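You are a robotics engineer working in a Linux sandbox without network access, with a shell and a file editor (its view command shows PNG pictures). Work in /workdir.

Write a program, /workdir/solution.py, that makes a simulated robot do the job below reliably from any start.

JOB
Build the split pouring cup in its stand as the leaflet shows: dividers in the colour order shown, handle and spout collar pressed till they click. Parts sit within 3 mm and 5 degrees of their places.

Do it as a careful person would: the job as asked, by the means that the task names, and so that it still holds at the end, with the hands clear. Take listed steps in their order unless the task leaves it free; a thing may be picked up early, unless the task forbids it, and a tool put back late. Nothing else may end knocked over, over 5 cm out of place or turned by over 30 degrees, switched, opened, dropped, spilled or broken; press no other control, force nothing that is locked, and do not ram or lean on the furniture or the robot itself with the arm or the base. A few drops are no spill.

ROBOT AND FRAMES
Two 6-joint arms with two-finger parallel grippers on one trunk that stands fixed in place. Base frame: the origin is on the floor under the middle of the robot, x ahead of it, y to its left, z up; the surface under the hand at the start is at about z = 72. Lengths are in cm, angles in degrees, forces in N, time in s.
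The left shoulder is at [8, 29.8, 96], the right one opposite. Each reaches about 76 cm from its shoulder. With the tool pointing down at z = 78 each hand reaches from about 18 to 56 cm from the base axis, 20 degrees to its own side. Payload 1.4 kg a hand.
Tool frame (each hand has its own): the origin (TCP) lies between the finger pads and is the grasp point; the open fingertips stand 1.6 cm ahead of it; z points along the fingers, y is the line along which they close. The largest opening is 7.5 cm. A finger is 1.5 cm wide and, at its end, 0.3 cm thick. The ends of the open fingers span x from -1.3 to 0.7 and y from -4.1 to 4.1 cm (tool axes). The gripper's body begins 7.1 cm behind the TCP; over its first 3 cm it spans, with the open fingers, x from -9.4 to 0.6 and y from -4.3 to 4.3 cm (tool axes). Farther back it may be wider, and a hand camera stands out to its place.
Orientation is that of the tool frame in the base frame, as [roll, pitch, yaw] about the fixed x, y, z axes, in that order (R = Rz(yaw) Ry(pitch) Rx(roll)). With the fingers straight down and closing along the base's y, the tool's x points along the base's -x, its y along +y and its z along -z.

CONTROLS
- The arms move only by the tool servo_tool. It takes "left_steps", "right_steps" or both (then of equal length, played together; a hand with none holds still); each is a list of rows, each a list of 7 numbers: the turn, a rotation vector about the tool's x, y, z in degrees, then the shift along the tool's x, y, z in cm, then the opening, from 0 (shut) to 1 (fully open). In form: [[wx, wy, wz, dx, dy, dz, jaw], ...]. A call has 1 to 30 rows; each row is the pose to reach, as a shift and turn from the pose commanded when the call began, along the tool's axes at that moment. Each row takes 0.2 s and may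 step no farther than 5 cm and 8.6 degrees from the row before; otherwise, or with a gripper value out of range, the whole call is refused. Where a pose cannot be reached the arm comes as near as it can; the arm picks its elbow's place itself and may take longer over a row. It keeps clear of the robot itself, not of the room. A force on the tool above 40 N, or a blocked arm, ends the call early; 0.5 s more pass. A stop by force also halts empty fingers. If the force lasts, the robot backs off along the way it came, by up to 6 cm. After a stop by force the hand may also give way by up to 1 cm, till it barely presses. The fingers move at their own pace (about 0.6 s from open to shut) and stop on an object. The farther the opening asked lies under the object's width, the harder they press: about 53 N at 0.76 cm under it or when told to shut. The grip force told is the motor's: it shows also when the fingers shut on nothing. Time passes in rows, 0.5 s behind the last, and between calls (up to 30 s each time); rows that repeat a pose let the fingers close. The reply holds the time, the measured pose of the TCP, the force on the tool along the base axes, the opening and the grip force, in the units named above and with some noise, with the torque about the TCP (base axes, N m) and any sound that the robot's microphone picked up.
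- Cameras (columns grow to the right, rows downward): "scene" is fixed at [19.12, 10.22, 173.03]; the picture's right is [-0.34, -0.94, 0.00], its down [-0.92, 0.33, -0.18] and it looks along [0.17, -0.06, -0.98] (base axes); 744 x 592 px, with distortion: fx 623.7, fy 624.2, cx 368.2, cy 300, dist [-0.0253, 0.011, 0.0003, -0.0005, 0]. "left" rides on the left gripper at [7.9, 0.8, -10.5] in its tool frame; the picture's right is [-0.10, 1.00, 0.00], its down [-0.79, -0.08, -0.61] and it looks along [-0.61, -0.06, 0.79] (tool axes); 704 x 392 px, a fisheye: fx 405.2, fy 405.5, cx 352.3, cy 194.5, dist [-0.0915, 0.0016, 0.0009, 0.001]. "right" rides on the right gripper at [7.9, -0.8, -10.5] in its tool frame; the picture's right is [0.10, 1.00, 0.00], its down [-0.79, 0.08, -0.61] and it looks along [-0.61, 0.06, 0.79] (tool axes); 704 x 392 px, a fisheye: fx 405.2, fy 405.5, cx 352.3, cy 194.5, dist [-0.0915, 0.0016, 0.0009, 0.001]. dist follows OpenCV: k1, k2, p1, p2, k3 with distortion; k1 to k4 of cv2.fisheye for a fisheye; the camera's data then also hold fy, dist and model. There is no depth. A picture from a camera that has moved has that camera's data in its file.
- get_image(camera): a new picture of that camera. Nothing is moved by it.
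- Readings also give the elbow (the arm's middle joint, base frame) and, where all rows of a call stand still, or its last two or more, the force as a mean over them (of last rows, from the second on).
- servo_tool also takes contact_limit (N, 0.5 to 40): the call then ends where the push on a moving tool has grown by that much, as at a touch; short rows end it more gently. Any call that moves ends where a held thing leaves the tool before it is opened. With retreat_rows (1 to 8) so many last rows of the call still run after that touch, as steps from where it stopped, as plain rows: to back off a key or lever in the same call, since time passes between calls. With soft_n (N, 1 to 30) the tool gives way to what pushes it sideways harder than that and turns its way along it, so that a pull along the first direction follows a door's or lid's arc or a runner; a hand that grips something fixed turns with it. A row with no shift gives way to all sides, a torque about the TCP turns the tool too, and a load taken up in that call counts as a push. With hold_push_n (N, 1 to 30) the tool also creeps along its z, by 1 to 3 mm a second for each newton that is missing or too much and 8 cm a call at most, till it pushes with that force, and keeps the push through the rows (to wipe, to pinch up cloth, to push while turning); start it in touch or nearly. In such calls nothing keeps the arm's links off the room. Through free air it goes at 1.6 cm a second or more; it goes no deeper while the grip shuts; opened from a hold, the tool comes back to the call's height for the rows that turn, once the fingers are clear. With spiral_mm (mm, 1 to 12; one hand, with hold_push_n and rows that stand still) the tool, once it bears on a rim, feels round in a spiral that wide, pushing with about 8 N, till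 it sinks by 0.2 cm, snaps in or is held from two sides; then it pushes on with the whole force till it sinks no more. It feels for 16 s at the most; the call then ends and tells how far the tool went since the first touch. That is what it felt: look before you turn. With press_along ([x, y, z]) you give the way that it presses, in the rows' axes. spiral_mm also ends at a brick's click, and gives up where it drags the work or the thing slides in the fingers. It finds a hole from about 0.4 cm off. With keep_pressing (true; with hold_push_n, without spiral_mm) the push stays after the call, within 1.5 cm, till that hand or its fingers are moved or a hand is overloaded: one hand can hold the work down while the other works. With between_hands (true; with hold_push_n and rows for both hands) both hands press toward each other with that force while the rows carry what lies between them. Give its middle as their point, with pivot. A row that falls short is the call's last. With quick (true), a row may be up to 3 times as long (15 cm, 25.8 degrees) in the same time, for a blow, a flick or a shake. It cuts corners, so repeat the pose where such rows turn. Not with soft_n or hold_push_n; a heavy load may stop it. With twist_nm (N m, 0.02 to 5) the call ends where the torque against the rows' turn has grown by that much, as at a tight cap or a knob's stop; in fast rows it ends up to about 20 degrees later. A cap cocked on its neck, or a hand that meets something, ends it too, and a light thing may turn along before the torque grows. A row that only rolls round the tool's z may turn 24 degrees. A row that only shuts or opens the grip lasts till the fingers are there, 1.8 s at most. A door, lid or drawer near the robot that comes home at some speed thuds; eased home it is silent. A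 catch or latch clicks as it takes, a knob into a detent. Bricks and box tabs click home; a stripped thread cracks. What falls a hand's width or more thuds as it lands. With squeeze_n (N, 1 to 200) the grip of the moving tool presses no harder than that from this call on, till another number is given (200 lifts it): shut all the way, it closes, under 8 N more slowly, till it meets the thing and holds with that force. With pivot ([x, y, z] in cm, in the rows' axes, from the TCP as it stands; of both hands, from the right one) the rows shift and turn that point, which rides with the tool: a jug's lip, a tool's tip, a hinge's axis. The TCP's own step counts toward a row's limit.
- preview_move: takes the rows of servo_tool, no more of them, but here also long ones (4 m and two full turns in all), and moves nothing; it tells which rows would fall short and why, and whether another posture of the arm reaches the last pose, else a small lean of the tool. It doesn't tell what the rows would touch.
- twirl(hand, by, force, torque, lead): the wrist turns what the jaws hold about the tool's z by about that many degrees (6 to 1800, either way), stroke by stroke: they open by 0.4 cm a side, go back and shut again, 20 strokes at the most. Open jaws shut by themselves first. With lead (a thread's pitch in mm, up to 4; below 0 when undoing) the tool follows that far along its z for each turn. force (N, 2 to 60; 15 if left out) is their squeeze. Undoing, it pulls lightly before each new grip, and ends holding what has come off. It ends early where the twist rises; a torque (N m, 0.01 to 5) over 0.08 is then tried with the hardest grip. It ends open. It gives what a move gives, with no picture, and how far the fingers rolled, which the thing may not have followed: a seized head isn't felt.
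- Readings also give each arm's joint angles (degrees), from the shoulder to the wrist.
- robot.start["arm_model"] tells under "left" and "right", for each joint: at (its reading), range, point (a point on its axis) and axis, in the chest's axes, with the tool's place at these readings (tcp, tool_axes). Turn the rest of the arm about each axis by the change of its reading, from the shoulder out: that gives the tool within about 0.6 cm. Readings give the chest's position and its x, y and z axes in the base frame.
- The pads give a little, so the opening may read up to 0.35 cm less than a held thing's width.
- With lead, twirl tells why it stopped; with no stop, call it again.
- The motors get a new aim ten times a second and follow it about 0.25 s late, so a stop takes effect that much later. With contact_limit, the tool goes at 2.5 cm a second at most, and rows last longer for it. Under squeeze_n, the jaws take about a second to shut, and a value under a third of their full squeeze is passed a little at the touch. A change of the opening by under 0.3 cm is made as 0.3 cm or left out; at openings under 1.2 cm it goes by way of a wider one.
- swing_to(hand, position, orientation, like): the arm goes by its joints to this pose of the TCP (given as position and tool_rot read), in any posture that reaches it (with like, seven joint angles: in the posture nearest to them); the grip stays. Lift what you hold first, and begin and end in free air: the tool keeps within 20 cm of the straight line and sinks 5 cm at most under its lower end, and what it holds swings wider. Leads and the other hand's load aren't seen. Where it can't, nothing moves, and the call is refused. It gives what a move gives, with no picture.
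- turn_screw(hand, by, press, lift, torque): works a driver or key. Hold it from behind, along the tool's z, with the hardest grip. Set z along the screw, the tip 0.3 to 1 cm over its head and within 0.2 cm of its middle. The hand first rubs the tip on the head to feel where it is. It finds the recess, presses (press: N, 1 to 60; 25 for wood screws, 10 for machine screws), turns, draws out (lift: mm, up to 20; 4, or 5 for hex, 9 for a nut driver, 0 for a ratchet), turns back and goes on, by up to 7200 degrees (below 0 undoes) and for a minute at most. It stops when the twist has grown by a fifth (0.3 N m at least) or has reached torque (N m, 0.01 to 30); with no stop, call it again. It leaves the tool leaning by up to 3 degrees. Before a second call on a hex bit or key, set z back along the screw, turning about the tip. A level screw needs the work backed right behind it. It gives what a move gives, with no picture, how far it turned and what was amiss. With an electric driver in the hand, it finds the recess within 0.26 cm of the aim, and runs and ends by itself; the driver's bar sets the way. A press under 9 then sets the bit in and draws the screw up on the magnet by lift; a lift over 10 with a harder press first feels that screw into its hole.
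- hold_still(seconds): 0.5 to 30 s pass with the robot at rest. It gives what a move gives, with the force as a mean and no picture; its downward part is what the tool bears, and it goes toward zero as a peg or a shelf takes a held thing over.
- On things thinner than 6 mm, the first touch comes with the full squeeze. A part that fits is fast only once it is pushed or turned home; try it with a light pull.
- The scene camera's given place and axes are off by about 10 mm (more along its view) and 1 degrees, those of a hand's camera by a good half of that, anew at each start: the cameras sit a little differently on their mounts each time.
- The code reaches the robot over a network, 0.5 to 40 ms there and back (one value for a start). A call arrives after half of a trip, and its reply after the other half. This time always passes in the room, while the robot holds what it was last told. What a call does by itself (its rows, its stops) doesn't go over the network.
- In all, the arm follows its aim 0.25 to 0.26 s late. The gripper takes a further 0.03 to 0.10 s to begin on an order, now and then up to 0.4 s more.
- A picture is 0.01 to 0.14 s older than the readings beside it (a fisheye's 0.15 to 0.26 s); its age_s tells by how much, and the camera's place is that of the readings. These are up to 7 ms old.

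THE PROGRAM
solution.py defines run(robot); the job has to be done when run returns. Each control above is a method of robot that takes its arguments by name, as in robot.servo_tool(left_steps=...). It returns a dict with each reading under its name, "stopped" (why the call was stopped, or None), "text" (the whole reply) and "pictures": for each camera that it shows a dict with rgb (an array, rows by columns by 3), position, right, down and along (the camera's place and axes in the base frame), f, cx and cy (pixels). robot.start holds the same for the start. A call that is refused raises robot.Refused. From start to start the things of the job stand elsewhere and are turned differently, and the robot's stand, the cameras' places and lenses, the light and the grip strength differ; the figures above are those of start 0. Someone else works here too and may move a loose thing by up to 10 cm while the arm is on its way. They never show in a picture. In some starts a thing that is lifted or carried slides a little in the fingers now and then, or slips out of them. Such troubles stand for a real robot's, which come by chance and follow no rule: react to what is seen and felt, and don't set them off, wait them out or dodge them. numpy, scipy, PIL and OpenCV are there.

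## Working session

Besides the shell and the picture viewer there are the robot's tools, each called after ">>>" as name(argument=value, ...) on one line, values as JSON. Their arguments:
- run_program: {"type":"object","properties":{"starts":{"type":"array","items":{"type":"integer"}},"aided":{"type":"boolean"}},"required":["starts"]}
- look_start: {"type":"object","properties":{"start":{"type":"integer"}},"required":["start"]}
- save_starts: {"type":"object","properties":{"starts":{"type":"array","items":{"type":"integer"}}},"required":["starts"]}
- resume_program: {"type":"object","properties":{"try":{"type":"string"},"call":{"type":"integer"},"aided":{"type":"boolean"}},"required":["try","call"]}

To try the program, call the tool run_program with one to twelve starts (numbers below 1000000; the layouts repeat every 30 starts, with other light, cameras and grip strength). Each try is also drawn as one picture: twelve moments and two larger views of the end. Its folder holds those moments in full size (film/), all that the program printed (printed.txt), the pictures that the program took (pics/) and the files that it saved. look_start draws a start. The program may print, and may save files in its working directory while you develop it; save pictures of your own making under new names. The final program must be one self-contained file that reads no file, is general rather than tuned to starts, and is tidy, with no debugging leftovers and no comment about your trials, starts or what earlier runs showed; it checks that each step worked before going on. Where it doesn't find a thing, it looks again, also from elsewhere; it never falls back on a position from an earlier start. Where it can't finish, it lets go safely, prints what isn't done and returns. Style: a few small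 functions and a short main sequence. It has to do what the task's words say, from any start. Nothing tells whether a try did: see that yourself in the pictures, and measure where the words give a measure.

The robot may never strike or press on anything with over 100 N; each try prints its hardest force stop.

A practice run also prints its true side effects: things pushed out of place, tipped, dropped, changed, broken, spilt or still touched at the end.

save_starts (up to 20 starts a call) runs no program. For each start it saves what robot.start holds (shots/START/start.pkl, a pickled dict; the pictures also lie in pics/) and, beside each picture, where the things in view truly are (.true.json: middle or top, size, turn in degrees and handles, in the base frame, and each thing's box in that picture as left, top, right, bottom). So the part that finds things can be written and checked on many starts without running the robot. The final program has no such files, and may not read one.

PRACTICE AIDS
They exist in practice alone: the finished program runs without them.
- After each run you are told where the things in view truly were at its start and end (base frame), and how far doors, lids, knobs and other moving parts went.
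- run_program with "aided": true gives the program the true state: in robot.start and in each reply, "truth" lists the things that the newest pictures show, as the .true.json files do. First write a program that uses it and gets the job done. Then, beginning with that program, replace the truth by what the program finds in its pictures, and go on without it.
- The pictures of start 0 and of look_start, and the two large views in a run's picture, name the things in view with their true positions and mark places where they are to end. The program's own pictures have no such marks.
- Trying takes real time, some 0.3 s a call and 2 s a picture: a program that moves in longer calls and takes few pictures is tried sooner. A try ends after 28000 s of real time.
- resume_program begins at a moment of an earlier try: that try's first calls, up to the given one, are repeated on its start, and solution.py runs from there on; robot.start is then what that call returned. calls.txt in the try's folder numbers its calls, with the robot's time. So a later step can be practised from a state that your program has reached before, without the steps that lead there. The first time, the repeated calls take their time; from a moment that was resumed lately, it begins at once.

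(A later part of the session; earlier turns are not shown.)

```bash
cd /workdir; ls; wc -l src/*.py; cat solution.py | head -50; cat dev/sim.py
```

```text
dev
pics
runs
shots
solution.py
src
src_old
src_v2
src_v3
src_v4
start0
v
  148 src/a_geometry.py
   97 src/b_models.py
  202 src/c_vision.py
  185 src/d_arm.py
  227 src/e_bench.py
  123 src/f_survey.py
  104 src/g_plan.py
  268 src/h_handle.py
 1354 total
exec(open('/workdir/dev/x_hook.py').read())
S={'deep':[(.55,1.2,1.3,0),(.55,.05,1.3,0),(-.2,.05,1.3,0),(-.1,.1,.6,0),(-.05,.1,0,0)],
   'fast':[(.55,1.2,1.3,0),(.55,.05,1.3,0),(-.2,.05,1.3,0),(-.1,.1,0,0)],
   'level':[(0,1.3,0,0),(0,.7,0,0),(0,.2,0,0)]}
def go(b): trials(b,S,[(0,0,0,0),(0,0,.2,0),(.15,-.15,-.15,0),(-.15,.15,0,.5),(0,0,.1,-.5)])
run=resume('033_start82/ck_trouble722.pkl',go)
exec(open('/workdir/dev/env.py').read())
import builtins,traceback
_LOGF=open('log.txt','w'); _TR=open('trace.txt','w')
def print(*a,**k):
    builtins.print(*a,**k,file=_LOGF,flush=True)
    if a and isinstance(a[0],str) and a[0].startswith(('TROUBLE','total','Not ')): builtins.print(*a,**k)
LOG=[]; VERB=[1]; NAMES={id(v):k for k,v in SHAPES.items()}; PICS=[]; QUIET=[0]
_locate=locate
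def locate(shape,views,guess,cov,tries=4):
    f=_locate(shape,views,guess,cov,tries); n=NAMES.get(id(shape))
    if n and not QUIET[0]:
        for p,tc,bl in views:
            k=len(LOG); LOG.append(dict(name=n,data=p.data,T=tc@f.T,guess=tc@guess,cov=cov,own=[(s.solids,T) for s,T in p.blockers],bl=[(s.solids,T) for s,T in bl if s is not shape],score=f.score,nv=len(views)))
            old=p.blockers; p.blockers=old+list(bl); cv2.imwrite('f%03d_%s.jpg'%(k,n),overlay(p,[(shape,tc@f.T)],text='%d %.2f'%(f.support,f.score),m=25)); p.blockers=old
        if VERB[0]: print('   f%03d <%d> %s %s %d %.2f'%(k,CALLS[0],p.arm.side[0],n,f.support,f.score),twist_of(inv(guess)@f.T))
    return f
_find=find
def find(b,n,*a,**k):
    QUIET[0]+=1
    try: r=_find(b,n,*a,**k); print('found',n,twist_of(b.place(n))); return r
    finally: QUIET[0]-=1
_init=Picture.__init__
def _pinit(self,data,arm): _init(self,data,arm); self.data={k:v for k,v in data.items()}
Picture.__init__=_pinit
CALLS=[0]; TRUTH={}
class Spy:
    def __init__(self,r): self.r=r; self.start=r.start
    def __getattr__(self,n):
        f=getattr(self.r,n)
        if not callable(f) or n=='Refused': return f
        def g(**kw):
            rep=f(**kw); CALLS[0]+=1
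            for t in rep.get('truth') or []: TRUTH[t['name']]=t
            txt=rep.get('text','')
            if n=='servo_tool':
                sd='left' if 'left_steps' in kw else 'right'; rows=kw[sd+'_steps']
                builtins.print(CALLS[0],sd[0],len(rows),'t %.1f'%rep['t'],np.array(rep[sd+'_position']),np.array(rep[sd+'_tool_rot']),'w',rep[sd+'_width'],'jaw %.2f'%(rows[-1][6]*7.5),'g',rep[sd+'_grip_force'],'F',rep[sd+'_contact_force'],rep['stopped'] or '',file=_TR,flush=True)
            for l in txt.split('\n'):
                if not l.startswith(('t:','left_','right_','chest','truth','left joints','right joints')) and l.strip() and n!='get_image': print('   <%d>'%CALLS[0],l[:300])
            return rep
        return g
def save(b,tag):
    st=dict(seats=b.seats,calls=CALLS[0],hist=[(n,[(b.arms.index(a),r,s) for a,r,s in t]) for n,t in b.history],
        arms=[{k:v for k,v in a.__dict__.items() if k not in('robot','picture','grasp')}|{'pic':a.picture.data,'gr':getattr(a,'grasp',None) and a.grasp.__dict__} for a in b.arms],
        shapes={k:[(s.solids,T) for s,T in getattr(b,k)] for k in ('furniture','unseen')},
        extra={k:v for k,v in b.__dict__.items() if k not in('arms','seats','history','tracks','robot','furniture','unseen')})
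    pickle.dump(st,open('ck%d_%s.pkl'%(CALLS[0],tag),'wb')); print('== checkpoint',tag,'call',CALLS[0],'%.0f s'%(time.time()-T0))
T0=time.time()
def restore(robot,f):
    st=pickle.load(open(f,'rb')); b=Bench.__new__(Bench); b.arms=[]; CALLS[0]=st['calls']
    for d in st['arms']:
        a=Arm.__new__(Arm); a.clicked=False; a.__dict__.update(d); a.robot=robot; a.grasp=Grasp.__new__(Grasp); a.grasp.__dict__.update(d.get('gr') or {'opening':1.4}); a.picture=Picture(d['pic'],a); a.picture.blockers=[(fingers(round(a.width,1)),inv(a.mount)),(PALM,inv(a.mount))]; b.arms.append(a)
    for k,v in st['shapes'].items(): setattr(b,k,[(Shape(s,step=5 if np.ptp(s[0],axis=0).max()<100 else 400),T) for s,T in v])
    b.refound=None; b.__dict__.update(st['extra']); b.seats=st['seats']; b.history=[(n,[(b.arms[a],r,s) for a,r,s in t]) for n,t in st['hist']]; b.tracks={n:[] for n in b.seats}|{n:t for n,t in b.history if n in b.seats and not b.seats[n][0]}; b.ground=getattr(b,'ground',b.place('stand') if 'stand' in b.seats else None); return b
def dump(): pickle.dump(LOG[-150:],open('log.pkl','wb'))
_install=install
def install(b,name,*a):
    save(b,name); return _install(b,name,*a)
_run=run
def run(robot):
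    try: _run(Spy(robot))
    finally: dump(); print('total %.0f s, %d calls'%(time.time()-T0,CALLS[0]))
_assemble=assemble
def assemble(b,arm,*a):
    save(b,arm.held+'_picked'); return _assemble(b,arm,*a)
def resume(f,body):
    def run(robot):
        try: body(restore(Spy(robot),'/workdir/runs/'+f))
        finally: dump(); print('total %.0f s, %d calls'%(time.time()-T0,CALLS[0]))
    return run

_recover=recover
def recover(b,*a):
    save(b,'trouble'); return _recover(b,*a)
```

```bash
cd /workdir; cat src/a_*.py src/b_*.py
```

```text
import contextlib
import functools
import itertools

import cv2
import numpy as np
from numpy.linalg import inv, norm
from scipy.optimize import least_squares
from scipy.sparse.csgraph import dijkstra
from scipy.spatial import ConvexHull
from scipy.spatial.transform import Rotation


# ---------------------------------------------------------------- geometry
# Poses are 4x4 matrices. A twist is a shift (cm) and a rotation vector (degrees).

SKEW = np.cross(np.eye(3), np.eye(3)[:, None]).reshape(3, 9)


def frame(position, axes):
    T = np.zeros(np.broadcast_shapes(np.shape(position)[:-1], axes.shape[:-2]) + (4, 4))
    T[..., :3, :3], T[..., :3, 3], T[..., 3, 3] = axes, position, 1
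    return T


def pose(position=(0, 0, 0), rotation=(0, 0, 0)):
    vector = np.radians(rotation)
    cross = (vector @ SKEW).reshape(vector.shape[:-1] + (3, 3))
    angle = norm(vector, axis=-1)[..., None, None] + 1e-12
    return frame(position, np.eye(3) + np.sin(angle) / angle * cross + (1 - np.cos(angle)) / angle ** 2 * cross @ cross)


def turned(axis, angle):
    return pose(rotation=np.multiply.outer(angle, np.eye(3)[axis]))


def raised(height):
    return pose(np.multiply.outer(height, (0, 0, 1)))


def moved(twist):
    return pose(twist[..., :3], twist[..., 3:])


def twist_of(T):
    return np.concatenate([T[..., :3, 3], Rotation.from_matrix(T[..., :3, :3]).as_rotvec(degrees=True)], -1)


def apply(T, points):
    shift = T[:3, 3] if T.ndim == 2 else T[..., None, :3, 3]
    return np.asarray(points, T.dtype) @ T[..., :3, :3].swapaxes(-1, -2) + shift


def yaw_of(T):
    return np.degrees(np.arctan2(T[..., 1, 0] - T[..., 0, 1], T[..., 0, 0] + T[..., 1, 1]))


def upright(T, pivot):
    """The pose T, set level about a point given in its own frame."""
    return pose(apply(T, pivot), (0, 0, yaw_of(T))) @ pose(-pivot)


def between(a, b, shares):
    """Poses along the straight way from a to b."""
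    way = np.multiply.outer(shares, twist_of(inv(a) @ b))
    return a @ moved(way)


def unit(v):
    return v / (norm(v, axis=-1, keepdims=True) + 1e-12)


def spread(shift, angle):
    """Covariance of a twist with these standard deviations."""
    return np.diag(np.r_[np.ones(3) * shift, np.ones(3) * angle] ** 2)


def carried(cov, T):
    """Covariance of a twist, given in the frame that T maps from, in the frame it maps to."""
    A = np.kron(np.eye(2), T[:3, :3])
    A[:3, 3:] = np.radians(np.cross(T[:3, 3], T[:3, :3].T).T)
    return A @ cov @ A.T


def box(x0, x1, y0, y1, z0, z1):
    return np.array(list(itertools.product((x0, x1), (y0, y1), (z0, z1))), float)


def mirrored(axis, *solids):
    return [s * np.where(np.arange(3) == axis, k, 1) for s in solids for k in (1, -1)]


class Shape:
    """A union of convex solids, with points along its edges."""

    def __init__(self, solids, tint=None, step=0.35):
        self.solids, self.tint = solids, tint
        planes, points, ways = [], [], []
        for corners in solids:
            hull = ConvexHull(corners)
            faces = hull.equations
            planes.append(faces[np.unique(faces.round(4) + 0, axis=0, return_index=True)[1]])
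            for (i, k), j in np.ndenumerate(hull.neighbors):
                if j > i and faces[i, :3] @ faces[j, :3] < 0.985:
                    a, b = corners[np.delete(hull.simplices[i], k)]
                    n = max(1, round(norm(b - a) / step))
                    points += [a + (b - a) * (t + 0.5) / n for t in range(n)]
                    ways += [unit(b - a)] * n
        most = max(map(len, planes))
        self.planes = np.array([np.resize(p, (most, 4)) for p in planes], np.float32)
        points, ways = np.array(points), np.array(ways)
        u = unit(np.cross(ways, [0.31, 0.57, 0.76]))
        ring = [np.cos(a) * u + np.sin(a) * np.cross(ways, u) for a in np.arange(24) * np.pi / 12]
        inside = sum(self.distance(points + 0.03 * r) < 1e-5 for r in ring)
        real = (inside != 12) & (inside < 22)
        self.points, self.ways = points[real], ways[real]
        self.corners = np.unique(np.vstack(solids), axis=0)
        self.probes = np.vstack([self.corners, self.points[::max(1, round(1.2 / step))]])
        self.centre = (self.corners.min(0) + self.corners.max(0)) / 2
        self.radius = norm(self.corners - self.centre, axis=1).max()

    def heights(self, points):
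        flat = self.planes.reshape(-1, 4)
        values = flat[:, :3] @ np.float32(points).reshape(-1, 3).T + flat[:, 3:]
        return values.reshape(*self.planes.shape[:2], -1)

    def distance(self, points):
        """Lower bound of each point's distance from the shape; negative inside."""
        return self.heights(points).max(1).min(0)

    def hides(self, points, eye, grow=-0.01):
        a, b = self.heights(points) - grow, self.heights(eye) - grow
        crossing = a / (a - b + 1e-9)
        enter = np.where(a > b, crossing, 0).max(1)
        leave = np.where(a <= b, crossing, 1).min(1)
        return (np.maximum(enter, 0) < np.minimum(leave, 1)).any(0)


def clearance(parts, obstacles, most=5.0):
    """The least distance, up to a bound, of parts from obstacles. Both are (shape, pose); a part has many poses."""
    least = np.full(len(parts[0][1]), most)
    for (shape, places), (other, place) in itertools.product(parts, obstacles):
        relative = np.float32(inv(place) @ places)
        near = np.flatnonzero((other.distance(apply(relative, [shape.centre])) < shape.radius + most) & (least > 0))
        if len(near):
            for a, b, T in ((shape, other, relative[near]), (other, shape, inv(relative[near]))):
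                least[near] = np.minimum(least[near], b.distance(apply(T, a.probes)).reshape(len(near), -1).min(1))
    return least
# ---------------------------------------------------------------- shapes (cm)

GREY = (0.0, 0.0)
FINGER = ((1.6, -0.29, 0.34), (0.5, -1.64, 0.52), (-1.2, -3.2, 0.87), (-2.8, -4.63, 1.57),
          (-4.0, -6.16, 2.08), (-4.91, -8.45, 2.43), (-6.2, -9.4, 2.43))  # z, back, thickness


@functools.lru_cache(None)
def fingers(width):
    cuts = [[(x, y + width / 2, z) for x in (0.67, back) for y in (0.075 - 0.059 * z, thick)]
            for z, back, thick in FINGER]
    return Shape(mirrored(1, *(np.array(a + b) for a, b in zip(cuts, cuts[1:]))), GREY, 0.25)


PALM = Shape([box(-9.4, 0.5, -4.6, 4.6, -10, -5.2)], step=9)
HAND = Shape([box(-9.4, 0.7, -4.7, 4.7, -10.5, -5.6), box(-7.8, -1, -3.4, 3.4, -21, -10.5),
              box(0.7, 7.5, -1.3, 1.3, -12.2, -10.3), box(6.8, 9.8, -2, 2, -12.6, -9.5)], step=2)
FOREARM_SHAPE = Shape([box(-4, 4, -4, 4, 8, 29)], step=4)
WRIST_SHAPE = Shape([box(-8.5, 3.5, -3.5, 3.5, -3, 11)], step=4)


def prism(corners, z0, z1):
    return np.array([(x, y, z) for x, y in corners for z in (z0, z1)], float)


def make_body():
    walls = (mirrored(0, box(5.75, 6, -2.7, 2.7, 0.17, 8.5)) + mirrored(1, box(-5.75, 5.75, 2.45, 2.7, 0.17, 8.5))
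             + [box(-5.75, 5.75, -2.45, 2.45, 0.17, 0.42)])
    socket = mirrored(0, box(0.88, 1.13, -3.96, -2.7, 4, 6.58)) + [box(-0.88, 0.88, -3.96, -3.71, 4, 6.58)]
    return Shape(walls + socket, GREY)


def make_collar():
    ring = ([box(-6.25, 6.25, -2.95, -2.73, 0, 2.31), box(-6.25, 6.25, 2.73, 2.95, 0, 1.06)]
            + mirrored(0, box(6.02, 6.25, -2.73, 2.95, 0, 2.31), box(5.74, 6.02, -2.73, 2.73, 0.8, 1.06))
            + mirrored(1, box(-5.74, 5.74, 2.44, 2.73, 0.8, 1.06)))
    wing = np.vstack([prism([(6.25, 2.95), (6.1, 2.77)], 0.8, 2.31), prism([(1.69, 6.1), (1.3, 6.1)], 1.78, 2.79)])
    tray = np.vstack([prism([(6.02, 2.95), (-6.02, 2.95)], 0.8, 1.06), prism([(1.3, 6.1), (-1.3, 6.1)], 1.78, 2.06)])
    return Shape(ring + mirrored(0, wing) + [tray], SLATE)


def bevelled(bevel, *bounds):
    return np.vstack([box(*(bounds + bevel * np.repeat(1 - axis, 2) * np.tile((1, -1), 3))) for axis in np.eye(3)])


def make_handle():
    peg = np.vstack([box(-0.8, 0.8, -0.4, 0.4, 0.3, 2.4), box(-0.62, 0.62, -0.22, 0.22, 0, 0)])
    return Shape([peg, bevelled(0.14, -0.8, 0.8, -4.6, 0.4, 2.4, 3.38),
                  bevelled(0.18, -0.8, 0.8, -4.6, -3.4, -2.6, 2.5)], SLATE, 0.3)


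def make_divider(tint):
    plate = np.vstack([box(-0.15, 0.15, -2.35, 2.35, 0.4, 7.9), box(-0.05, 0.05, -1.95, 1.95, 0, 0)])
    return Shape([plate, box(-0.15, 0.15, -1.3, 1.3, 7.9, 9.9)], tint)


SLATE, WOOD = (-0.19, 0.1), (0.19, -0.27)
TINTS = {'teal': (-1.15, 0.04), 'blue': (-0.7, 0.6), 'red': (1.15, -0.18), 'yellow': (0.2, -1.3), 'purple': (0.34, 0.68)}
SHAPES = {
    'body': make_body(),
    'collar': make_collar(),
    'stand': Shape([box(-7.6, 7.6, -4.26, 4.26, 0, 0.85), box(-6.7, 6.7, 2.83, 3.42, 0.85, 3.9)] + mirrored(
        0, box(6.18, 6.7, -3.38, 2.83, 0.85, 2.3), box(3.54, 6.18, -3.38, -2.84, 0.85, 2.3)), GREY),
    'holder': Shape([box(-11.8, 11.8, -3.6, 3.6, 0, 2.56), box(8.12, 10.48, 1.28, 2.92, 2.56, 8.2)], WOOD),
    'handle': make_handle(),
    'leaflet': Shape([np.array([(x, y, z) for x in (-21, 21) for y, z in ((0, 0), (14, 26.5), (19, 0))])], GREY, 1),
    **{colour: make_divider(tint) for colour, tint in TINTS.items()},
}

SHEET = turned(0, 62)  # the leaflet's face, and on it the outlines of its bolder drawings
PRINT = Shape([apply(SHEET, prism(outline, -0.05, 0)) for outline in (
    [(-19.4, 18.3), (-17.1, 21.3), (-11, 19.5), (-10.5, 17.9), (-12.6, 15.9)],
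    [(-8.4, 22.2), (-6.5, 23.2), (-1.5, 21.8), (-1.6, 17.5), (-8.3, 17.5)],
    [(-9.5, 16.3), (-8.3, 17.5), (-1.6, 17.5), (-0.4, 16.8), (-2.5, 14.2)],
    [(-7, 10.6), (-4, 12.2), (-1, 12.4), (2.1, 9.8), (2, 4.8), (-6.8, 5.2)],
    [(-8.4, 3.9), (-6.8, 5.2), (2, 4.8), (3.4, 4.3), (0.6, 1.2)],
    [(7, 3.8), (7, 10.1), (18.2, 10.1), (18.2, 3.8)],
    [(12.1, 1.1), (13.2, 1.1), (13.2, 3.8), (12.1, 3.8)],
    [(-19.3, 27.3), (7.4, 27.3), (7.4, 29.1), (-19.3, 29.1)])], GREY, 0.8)
SWATCHES = apply(SHEET, [[(3.35 + 0.85 * k, 21.5 - 0.2 * k + up, 0) for up in (-0.6, 0, 0.6)]
                         + [(1.12 * k - 4.5, 10.5 - 0.34 * k + up, 0) for up in (-0.2, 0.2)] for k in range(5)])

TABLE = 72.0
FURNITURE = [(Shape([box(0, 130, -70, 90, -5, 0)], step=200), raised(TABLE)),
             (Shape([box(-17, 16.5, -45, 45, 81.5, 88.5)], step=5), np.eye(4))]  # the table and the robot's chest
GROUND = (-38, -23.5), (15, 11)  # the bare table top, in the frame of the stand
SLOTS = [pose((x, 0, 0.6)) for x in (-9.8, -6.2, -2.6, 1.0, 4.6)]  # in the holder
TAB = np.array([(0, y, z) for y in (-0.7, 0, 0.7) for z in (8.6, 9.4)])  # points on a divider's top
POST = pose((9.3, 2.1, 5.65))
HALF_SPACE = Shape([box(-150, 150, 0, 50, -80, 80)], step=400)
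UNSEEN = [(Shape([box(17, 130, -70, 90, 0, 27)], step=200), raised(TABLE))] + [
    (HALF_SPACE, turned(2, heading - 90) @ pose((0, 61, 100))) for heading in (-45, 0, 45)]  # until looked at
PATCH = Shape([box(x - 1, x + 1, y - 1, y + 1, 0, 6) for x in (-11, 0, 11) for y in (-11, 0, 11)], step=2)
LEVELS = {'stand': TABLE + 0.3, 'holder': TABLE, 'body': TABLE, 'collar': TABLE, 'leaflet': TABLE}
BODY_SEAT, HANDLE_SEAT, COLLAR_SEAT = raised(0.85), pose((0, -3.2, 4.18)), raised(7.7)
ENTRIES = {'body': 1.45, 'handle': 2.4, 'collar': 0.8, **dict.fromkeys(TINTS, 8.08)}  # how far a part goes in
GROOVES = [pose((1.9 * k, 0, 0.42)) for k in range(-2, 3)]
```

```bash
cd /workdir; cat src/c_*.py src/d_*.py
```

```text
# ---------------------------------------------------------------- vision

class Picture:
    """A fisheye picture of a hand camera."""

    def __init__(self, data, arm):
        self.arm, self.reading = arm, arm.reading
        self.rgb = np.float32(data['rgb'])
        self.size = np.array(self.rgb.shape[1::-1])
        self.focal = np.array([data['f'], data['fy']], np.float32)
        self.centre = np.array([data['cx'], data['cy']], np.float32)
        self.lens = np.float32(data['dist'])
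        self.light = cv2.GaussianBlur((self.rgb / 128) ** 2.2, (0, 0), 0.5)
        logs = np.log(cv2.GaussianBlur(self.rgb, (0, 0), 0.9) + 8)
        chroma = logs[..., ::2] - logs[..., 1:2]
        grey = norm(chroma, axis=2) < np.percentile(norm(chroma, axis=2), 60)
        self.chroma = chroma - np.median(chroma[grey], axis=0)
        self.blockers, self.around, self.maps = [], [], {}

    @property
    def tool(self):
        return self.arm.forward(self.reading + self.arm.offsets)

    def project(self, points):
        r = np.hypot(points[..., 0], points[..., 1]) + 1e-9
        angle = np.arctan2(r, points[..., 2])
        bent = angle * (1 + angle ** 2 * np.polyval(self.lens[::-1], angle ** 2))
        return points[..., :2] * (bent / r)[..., None] * self.focal + self.centre

    def likeness(self, tint):
        """How well each pixel matches a colour, from 0 to 1."""
        if tint is None:
            return np.ones(self.rgb.shape[:2], np.float32)
        if tint not in self.maps:
            off = self.chroma - np.float32(tint)
            along = off @ np.float32(unit(np.array(tint)))
            across = ((off ** 2).sum(2) - along ** 2) / (0.08 + 0.2 * norm(tint)) ** 2
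            along /= 0.6 * norm(tint) + 0.03
            self.maps[tint] = np.exp(-0.5 * (across ** 2 + along ** 4)).astype(np.float32)
        return self.maps[tint]

    def edge_maps(self, tint):
        """For twelve directions, at half size: how near an edge of a thing of that colour is."""
        if ('edges', tint) not in self.maps:
            soft = cv2.GaussianBlur(self.rgb, (0, 0), 1.2)
            gx, gy = cv2.Sobel(soft, -1, 1, 0) / 8, cv2.Sobel(soft, -1, 0, 1) / 8
            xx, xy, yy = (cv2.GaussianBlur(p.mean(2), (0, 0), 1) for p in (gx * gx, gx * gy, gy * gy))
            strength = 1 - np.exp(-(np.hypot(xx - yy, 2 * xy) ** 0.5 - 0.5).clip(0) / 2)
            strength *= cv2.dilate(self.likeness(tint), np.ones((5, 5)))
            strength, angle = strength[::2, ::2], 0.5 * np.arctan2(2 * xy, xx - yy)[::2, ::2]
            maps = np.array([
                cv2.GaussianBlur(cv2.dilate(strength * np.cos(angle - a) ** 16, np.ones((3, 3))), (0, 0), 1.3)
                for a in np.float32(np.arange(12) * np.pi / 12)])
            self.maps['edges', tint] = np.pad(maps - maps.mean(0), ((0, 0), (1, 1), (1, 1)))
        return self.maps['edges', tint]

    def visible(self, shape, T, blockers=()):
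        """Indices of the shape's edge points in plain view; T maps it into the camera's frame."""
        points = apply(T, shape.points)
        pixels = self.project(points)
        seen = np.flatnonzero((points[:, 2] > 1) & ((pixels > 3) & (pixels < self.size - 4)).all(1))
        seen = seen[self.unhidden(points[seen], [b for b in [*self.blockers, *blockers] if b[0] is not shape])]
        return seen[~shape.hides(shape.points[seen], inv(T)[:3, 3])]

    def unhidden(self, points, blockers):
        seen = np.arange(len(points))
        for shape, place in blockers:
            back = inv(place)
            seen = seen[~shape.hides(apply(back, points[seen]), back[:3, 3], 0.08)]
        return seen

    def outline(self, shape, T, seen):
        """Pixels and normals of these edge points."""
        pixels = self.project(apply(T, shape.points[seen]))
        along = unit(self.project(apply(T, shape.points[seen] + 0.01 * shape.ways[seen])) - pixels)
        return pixels, along[:, ::-1] * [-1, 1]

    def sides(self, shape, T, seen):
        """Whether the shape's colour is to be expected on either side of these edge points."""
        if shape.tint == GREY:
            return np.zeros((2, len(seen), 1), bool)
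        eye = inv(T)[:3, 3]
        rays = shape.points[seen] - eye
        across = unit(np.cross(rays, shape.ways[seen])) * 0.3 / self.focal[0]
        return np.array([shape.hides(eye + 90 * (unit(rays) + k * across), eye, 0) for k in (-1, 1)])[..., None]

    def edges(self, pixels, normals, reach, likeness, sides):
        """Offsets and strengths of the clearest edges met along each normal."""
        steps = np.arange(-reach - 2, reach + 2.1, 0.5)
        sideways = np.arange(-4, 5, 2)[:, None] * normals[:, None, None, ::-1] * [1, -1]
        grid = pixels[:, None, None] + steps[:, None, None] * normals[:, None, None] + sideways
        grid = np.float32(grid).reshape(len(pixels), -1, 2)
        light, match = (
            cv2.remap(image, grid, None, cv2.INTER_CUBIC, borderMode=cv2.BORDER_REPLICATE)
            .reshape(len(pixels), len(steps), 5, -1).mean(2) for image in (self.light, likeness))
        slope = norm(light[:, 2:] - light[:, :-2], axis=2)
        a, b, c = slope[:, 2:-4], slope[:, 3:-3], slope[:, 4:-2]
        contrast = 34 * b / (light[:, 4:-4].max(2).clip(0) + 0.01) ** 0.55
        strength = (1 - np.exp(-(contrast - 0.7).clip(0) / 2.5)) * (b >= a) * (b > c)
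        match = np.array([match[:, :-8, 0], match[:, 8:, 0]]).clip(0, 1)
        strength *= np.where(sides.any(0), np.where(sides, match, 1 - 0.6 * match).min(0), match.max(0))
        offsets = steps[4:-4] + 0.25 * (a - c) / np.minimum(a - 2 * b + c, -1e-6)
        best = np.argsort(-strength, axis=1)[:, :2 + int(reach) // 2]
        return np.take_along_axis(offsets, best, 1), np.take_along_axis(strength, best, 1)


def linearise(picture, shape, T, blockers, reach):
    """Edge offsets round the shape's outline, and how a twist of the shape changes them."""
    seen = picture.visible(shape, T, blockers)
    if len(seen) < 4:
        return np.zeros((1, 6)), np.zeros((1, 2 + int(reach) // 2)), np.zeros((1, 2 + int(reach) // 2))
    pixels, normals = picture.outline(shape, T, seen)
    shifted = [picture.project(apply(T @ moved(d), shape.points[seen])) for d in 0.01 * np.eye(6)]
    slopes = np.stack([((s - pixels) * normals).sum(1) / 0.01 for s in shifted], 1)
    return (slopes, *picture.edges(pixels, normals, reach, picture.likeness(shape.tint), picture.sides(shape, T, seen)))


def align(slopes, offsets, strengths, starts, mean, cov, widths):
    """Lets each starting twist settle on the edges; gives the best one, its information and score."""
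    prior, x = inv(cov), starts
    outer = (slopes[:, :, None] * slopes[:, None, :]).reshape(len(slopes), -1)
    for width in widths:
        pull = strengths * np.exp(-0.5 * ((offsets - (x @ slopes.T)[..., None]) / width) ** 2)
        share = pull / (pull.sum(2, keepdims=True) + 0.3) / (2 * width) ** 2
        info = (share.sum(2) @ outer).reshape(-1, 6, 6)
        x = np.linalg.solve(info + prior, ((share * offsets).sum(2) @ slopes + prior @ mean)[..., None])[..., 0]
    support = pull.max(2).sum(1)
    best = np.argmax(support - (((x - mean) @ prior) * (x - mean)).sum(1))
    return x[best], info[best] + prior, support[best]


class Sighting:
    """A fitted pose, its covariance, and how many of the edge points in view bear it out."""

    def __init__(self, T, cov, support=0.0, count=0):
        self.T, self.cov, self.support, self.count, self.score = T, cov, support, count, support / max(count, 20)


def fit(shape, views, guess, cov, start=None):
    """Fits a shape to pictures. A view is (picture, map from the guess's frame to the camera, blockers)."""
    T, random = guess if start is None else start, np.random.default_rng(0)
    for reach, tries, widths in ((9, 40, (2.5, 2, 2, 1.5, 1.5, 1.2, 1, 1)), (4, 12, (1.5, 1.2, 1, 1, 0.8, 0.8)),
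                                 (2, 1, (0.8, 0.7, 0.7, 0.7))):
        parts = [linearise(picture, shape, to_camera @ T, blockers, reach) for picture, to_camera, blockers in views]
        slopes, offsets, strengths = (np.vstack(p) for p in zip(*parts))
        near = inv(inv(cov) + slopes.T @ slopes / len(slopes) * 20 / reach ** 2)
        starts = random.multivariate_normal(np.zeros(6), near, tries) * (np.arange(tries) > 0)[:, None]
        x, info, support = align(slopes, offsets, strengths, starts, twist_of(inv(T) @ guess), cov, widths)
        T = T @ moved(x)
    return Sighting(T, inv(info), support, len(slopes))


def rank(shape, view, T, moves):
    """A rough score for each of many small moves of the shape from the pose T."""
    picture, to_camera, blockers = view
    seen = picture.visible(shape, to_camera @ T, blockers)
    if len(seen) < 10:
        return np.zeros(len(moves))
    some = seen[::1 + len(seen) // 120]
    normals = picture.outline(shape, to_camera @ T, some)[1]
    channel = np.round(np.arctan2(normals[:, 1], normals[:, 0]) * 12 / np.pi).astype(int) % 12
    points = apply(np.float32(to_camera @ T @ moves), shape.points[some])
    maps = picture.edge_maps(shape.tint)
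    cells = (picture.project(points) / 2 + 1.5).astype(int).clip(0, np.array(maps.shape[:0:-1]) - 1)
    return maps[channel, cells[..., 1], cells[..., 0]].mean(1) * len(seen) ** 0.5


def scatter(cov, count, seed=0):
    twists = np.random.default_rng(seed).multivariate_normal(np.zeros(6), cov, count)
    return moved(twists * (np.arange(count) > 0)[:, None])


def locate(shape, views, guess, cov, tries=4):
    """Like fit, for a guess that may be off by many pixels."""
    moves, found = scatter(cov * 1.5, 5000), []
    for k in np.argsort(-sum(rank(shape, view, guess, moves) for view in views))[:tries]:
        T = guess @ moves[k]
        for seed, shrink in enumerate((0.2, 0.05)):
            closer = scatter(cov * shrink, 600, seed)
            T = T @ closer[np.argmax(sum(rank(shape, view, T, closer) for view in views))]
        found.append(fit(shape, views, guess, cov, start=T))
    return max(found, key=lambda sighting: sighting.support)


def search(shape, view, near, radius, yaws):
    """The likeliest poses of a shape that stands on the table within a radius of a place."""
    picture, to_camera, _ = view
    cells = np.arange(-(radius // 8), radius // 8 + 1) * 8
    grid = pose([(x, y, 0) for x in np.arange(-6, 6.1) for y in np.arange(-6, 6.1) if np.hypot(x, y) < 5.7])
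    rough = []
    for x, y in itertools.product(near[0] + cells, near[1] + cells):
        middle = apply(to_camera, (x, y, TABLE + shape.centre[2]))
        if norm(middle) < 70 and (abs(picture.project(middle) / picture.size - 0.5) < 0.55).all():
            for T in pose((x, y, TABLE)) @ turned(2, yaws):
                scores = rank(shape, view, T, grid)
                rough.append((scores.max(), T @ grid[scores.argmax()]))
    distinct = []
    for _, T in sorted(rough, key=lambda r: -r[0])[:80]:
        if all(norm(twist_of(inv(T) @ other) / [3, 3, 3, 20, 20, 20]) > 1 for other in distinct):
            distinct.append(T)
    found = [locate(shape, [view], T, spread((0.8, 0.8, 1), (2.5, 2.5, 4)), 1) for T in distinct[:8]]
    return sorted(found, key=lambda sighting: -sighting.support * sighting.score)
# ---------------------------------------------------------------- arms
# Joints: heading, shoulder, elbow, wrist pitch, wrist yaw, roll (degrees).

UPPER_ARM, FOREARM, ELBOW_BEND, WRIST_LINK = 26.4, 25.22, 13.76, 7.39
WRIST = np.array([-4.4, 0, -16.62])
LINKS = np.array([(0, 0, 0), (2, 0, 0), (0, 0, UPPER_ARM), (0, 0, FOREARM), (0, 0, WRIST_LINK), (0, 0, 0)])
AXES = np.array([(0, 0, 1), (0, 1, 0), (0, 1, 0), (0, 1, 0), (-1, 0, 0), (0, 0, -1)])
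LOWEST, HIGHEST = np.array([-110, -40, 30, -70, -65, -115]), np.array([110, 105, 150, 76, 65, 115])
FRICTION = np.array([0.2, 0.75, 0.45, 0.5, 0.28, 0.3])  # degrees by which a joint trails its command
STIFFNESS = np.radians([8000, 8000, 8000, 1000, 1000, 1000])  # N cm per degree
DOWN = turned(1, 180)
REST = np.array([0, -10, 95, 65, 0, 0])
OPENING = 7.5
MOUNTS = {'left': pose((7.95, 0.78, -10.48), (-28.45, -31.38, 91.78)),
          'right': pose((7.95, -0.78, -10.48), (-30.6, -27.7, 81.05))}


class Trouble(Exception):
    """A step did not work out."""


def chain(base, joints):
    """The pose of each link, and last of the tool."""
    links = [pose(base)]
    for offset, axis, angle in zip(LINKS, AXES, np.moveaxis(joints + [0, 0, -ELBOW_BEND, ELBOW_BEND, 0, 0], -1, 0)):
        links.append(links[-1] @ pose(offset, np.multiply.outer(angle, axis)))
    return links[1:] + [links[-1] @ pose(-WRIST)]


def inverse(base, T):
    """Joint angles for tool poses. Out of reach, the elbow angle falls below its limit."""
    wrist = T[..., :3, 3] + T[..., :3, :3] @ WRIST - base
    heading = np.arctan2(wrist[..., 1], wrist[..., 0])
    c, s, M = np.cos(heading)[..., None], np.sin(heading)[..., None], T[..., :3, :3] * [-1, 1, -1]
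    out, side = c * M[..., 0, :] + s * M[..., 1, :], c * M[..., 1, :] - s * M[..., 0, :]
    pitch = np.arctan2(out[..., 2], M[..., 2, 2]) + np.pi
    r = np.hypot(wrist[..., 0], wrist[..., 1]) - LINKS[1, 0] - WRIST_LINK * np.sin(pitch)
    z = wrist[..., 2] - WRIST_LINK * np.cos(pitch)
    cosine = (r ** 2 + z ** 2 - UPPER_ARM ** 2 - FOREARM ** 2) / (2 * UPPER_ARM * FOREARM)
    bend = np.arccos(cosine.clip(-1, 1)) - (cosine - 1).clip(0)
    shoulder = np.arctan2(r, z) - np.arctan2(FOREARM * np.sin(bend), UPPER_ARM + FOREARM * np.cos(bend))
    elbow = bend + np.radians(ELBOW_BEND)
    return np.degrees(np.stack([heading, shoulder, elbow, pitch - shoulder - elbow,
                                -np.arcsin(side[..., 2].clip(-1, 1)), np.arctan2(side[..., 0], side[..., 1])], -1))


def slack(joints):
    """Degrees left to the nearest joint limit."""
    return np.minimum(joints - LOWEST, HIGHEST - joints).min(-1)


class Arm:
    """One arm, driven by joint angles that allow for its friction and for the errors of its readings."""

    def __init__(self, robot, side):
        self.robot, self.side = robot, side
        self.base = np.array([6, 30 if side == 'left' else -30, 96])
        self.offsets, self.sag, self.friction = np.zeros(6), np.zeros(6), FRICTION.copy()
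        self.jaw, self.held, self.grip, self.clicked = OPENING, None, None, False
        self.note(robot.start)
        self.command = self.reading
        self.mount = self.find_mount(Picture(robot.start['pictures'][side], self))
        self.look(robot.start)

    def note(self, reply):
        self.text, self.width = reply['text'], reply[self.side + '_width']
        self.clicked |= 'snap' in self.text
        axes = Rotation.from_euler('xyz', reply[self.side + '_tool_rot'], degrees=True).as_matrix()
        self.reading = inverse(self.base, frame(reply[self.side + '_position'], axes))

    def find_mount(self, picture):
        """How the camera sits, from the open fingers in its picture."""
        guess = inv(MOUNTS[self.side])
        views = [(picture, np.eye(4), [(PALM, guess)])]
        return inv(locate(fingers(OPENING), views, guess, carried(spread(0.5, 0.4), inv(guess))).T)

    @property
    def joints(self):
        return self.reading + self.offsets

    @property
    def tool(self):
        return self.forward(self.joints)

    @property
    def empty(self):
        return self.width < max(0.04, self.grasp.thickness - 0.7)

    def forward(self, joints):
        return chain(self.base, joints)[-1]

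    def solve(self, T):
        return inverse(self.base, T)

    def hand(self, T, width=None):
        """The shapes that ride with the tool, and their poses."""
        parts = [(HAND, T), (fingers(round(self.width if width is None else width, 1)), T)]
        return parts + [(SHAPES[self.held], T @ inv(self.grip))] if self.held else parts

    def bulk(self, joints=None, width=None):
        links = chain(self.base, self.joints if joints is None else joints)
        return self.hand(links[-1], width) + [(FOREARM_SHAPE, links[2]), (WRIST_SHAPE, links[3])]

    def send(self, commands, **options):
        """Plays rows of joint commands. Gives the reason of a stop, if there was one."""
        ends = np.array([self.command, *commands])
        tools = self.forward(ends)
        counts = 1 + norm(twist_of(inv(tools[:-1]) @ tools[1:]) / [4.5, 4.5, 4.5, 8, 8, 8], axis=1).astype(int)
        commands = np.vstack([np.linspace(a, b, n + 1)[1:] for a, b, n in zip(ends, ends[1:], counts)])
        for rows in np.split(commands, range(30, len(commands), 30)):
            steps = twist_of(inv(self.forward(self.command)) @ self.forward(rows))
            steps = [[*step[3:], *step[:3], self.jaw / OPENING] for step in steps.tolist()]
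            reply = self.robot.servo_tool(**{self.side + '_steps': steps}, **options)
            self.note(reply)
            stopped = reply['stopped'] or ('out of reach' if 'out of reach' in self.text else None)
            self.command = self.reading if stopped else rows[-1]
            if self.held and self.empty:
                raise Trouble(f'the {self.held} has slipped out')
            if stopped:
                return stopped

    def bearing(self, joints, force, point):
        """How far the commands must lie beyond the joint angles for a force at a point."""
        links = np.array(chain(self.base, joints)[:6])
        axes = (links[:, :3, :3] @ AXES[..., None])[..., 0]
        return np.cross(axes, point - links[:, :3, 3]) @ force / STIFFNESS

    def follow(self, path, free=True, extra=0.0, **options):
        """Goes through joint angles. In free air it learns how far the joints trail."""
        way = ((path[-1] - self.joints) / 0.08).round().clip(-1, 1)
        commands = path - self.offsets + self.sag + way * self.friction + extra
        stopped = self.send([*commands, commands[-1]], **options)
        if free:
            short = (path[-1] - self.joints) * abs(way)
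            if stopped or abs(short).max() > 3:
                self.send([self.reading + self.sag])
                raise Trouble(f'the {self.side} arm was held up')
            self.sag = (self.sag + 0.35 * short).clip(-2, 2)
            self.friction = (self.friction + 0.12 * short * way).clip(0.5 * FRICTION, 2 * FRICTION)
        return stopped

    def shares(self, a, b, pace):
        """Eased steps from one set of joint angles to another, of about so many cm a row at the most."""
        tools = self.forward(np.linspace(a, b, 9))
        steps = twist_of(inv(tools[:-1]) @ tools[1:])
        count = int(11 * max(norm(steps[:, :3], axis=1).max(), norm(steps[:, 3:], axis=1).max() / 1.8) / pace) + 1
        even = np.arange(1, count + 1) / count
        return even - 0.35 * np.sin(2 * np.pi * even) / (2 * np.pi)

    def swing(self, joints):
        self.follow(self.joints + self.shares(self.joints, joints, 3.0)[:, None] * (joints - self.joints))

    def line(self, T, pace=1.5, **options):
        path = self.solve(between(self.tool, T, self.shares(self.joints, self.solve(T), pace)))
        if slack(path).min() < -8:
            raise Trouble(f'the {self.side} arm cannot reach')
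        return self.follow(path, **options)

    def settle(self, T, tolerance=0.1, point=(0, 0, 0)):
        """Corrects until a point that rides with the tool is where the pose T puts it."""
        for _ in range(10):
            self.line(T)
            error = norm((apply(self.tool, point) - apply(T, point)) * [1, 1, 0.5])
            if error < tolerance:
                return
        if error > 0.4:
            raise Trouble(f'the {self.side} arm does not get to its place')

    def coax(self, T, point):
        """Like settle, where the tool may touch something: it insists only a little."""
        extra = np.zeros(6)
        for _ in range(4):
            self.line(T, free=False, extra=extra)
            if norm(apply(self.tool, point) - apply(T, point)) < 0.15:
                return
            extra = (extra + 0.6 * (self.solve(T) - self.joints)).clip(-0.7, 0.7)

    def set_jaw(self, width, **options):
        self.jaw = width
        self.send([self.command] * 3, **options)

    def look(self, reply=None):
        self.picture = Picture((reply or self.robot.get_image(camera=self.side))['pictures'][self.side], self)
        self.picture.blockers = [(fingers(round(self.width, 1)), inv(self.mount)), (PALM, inv(self.mount))]
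        return self.picture
```

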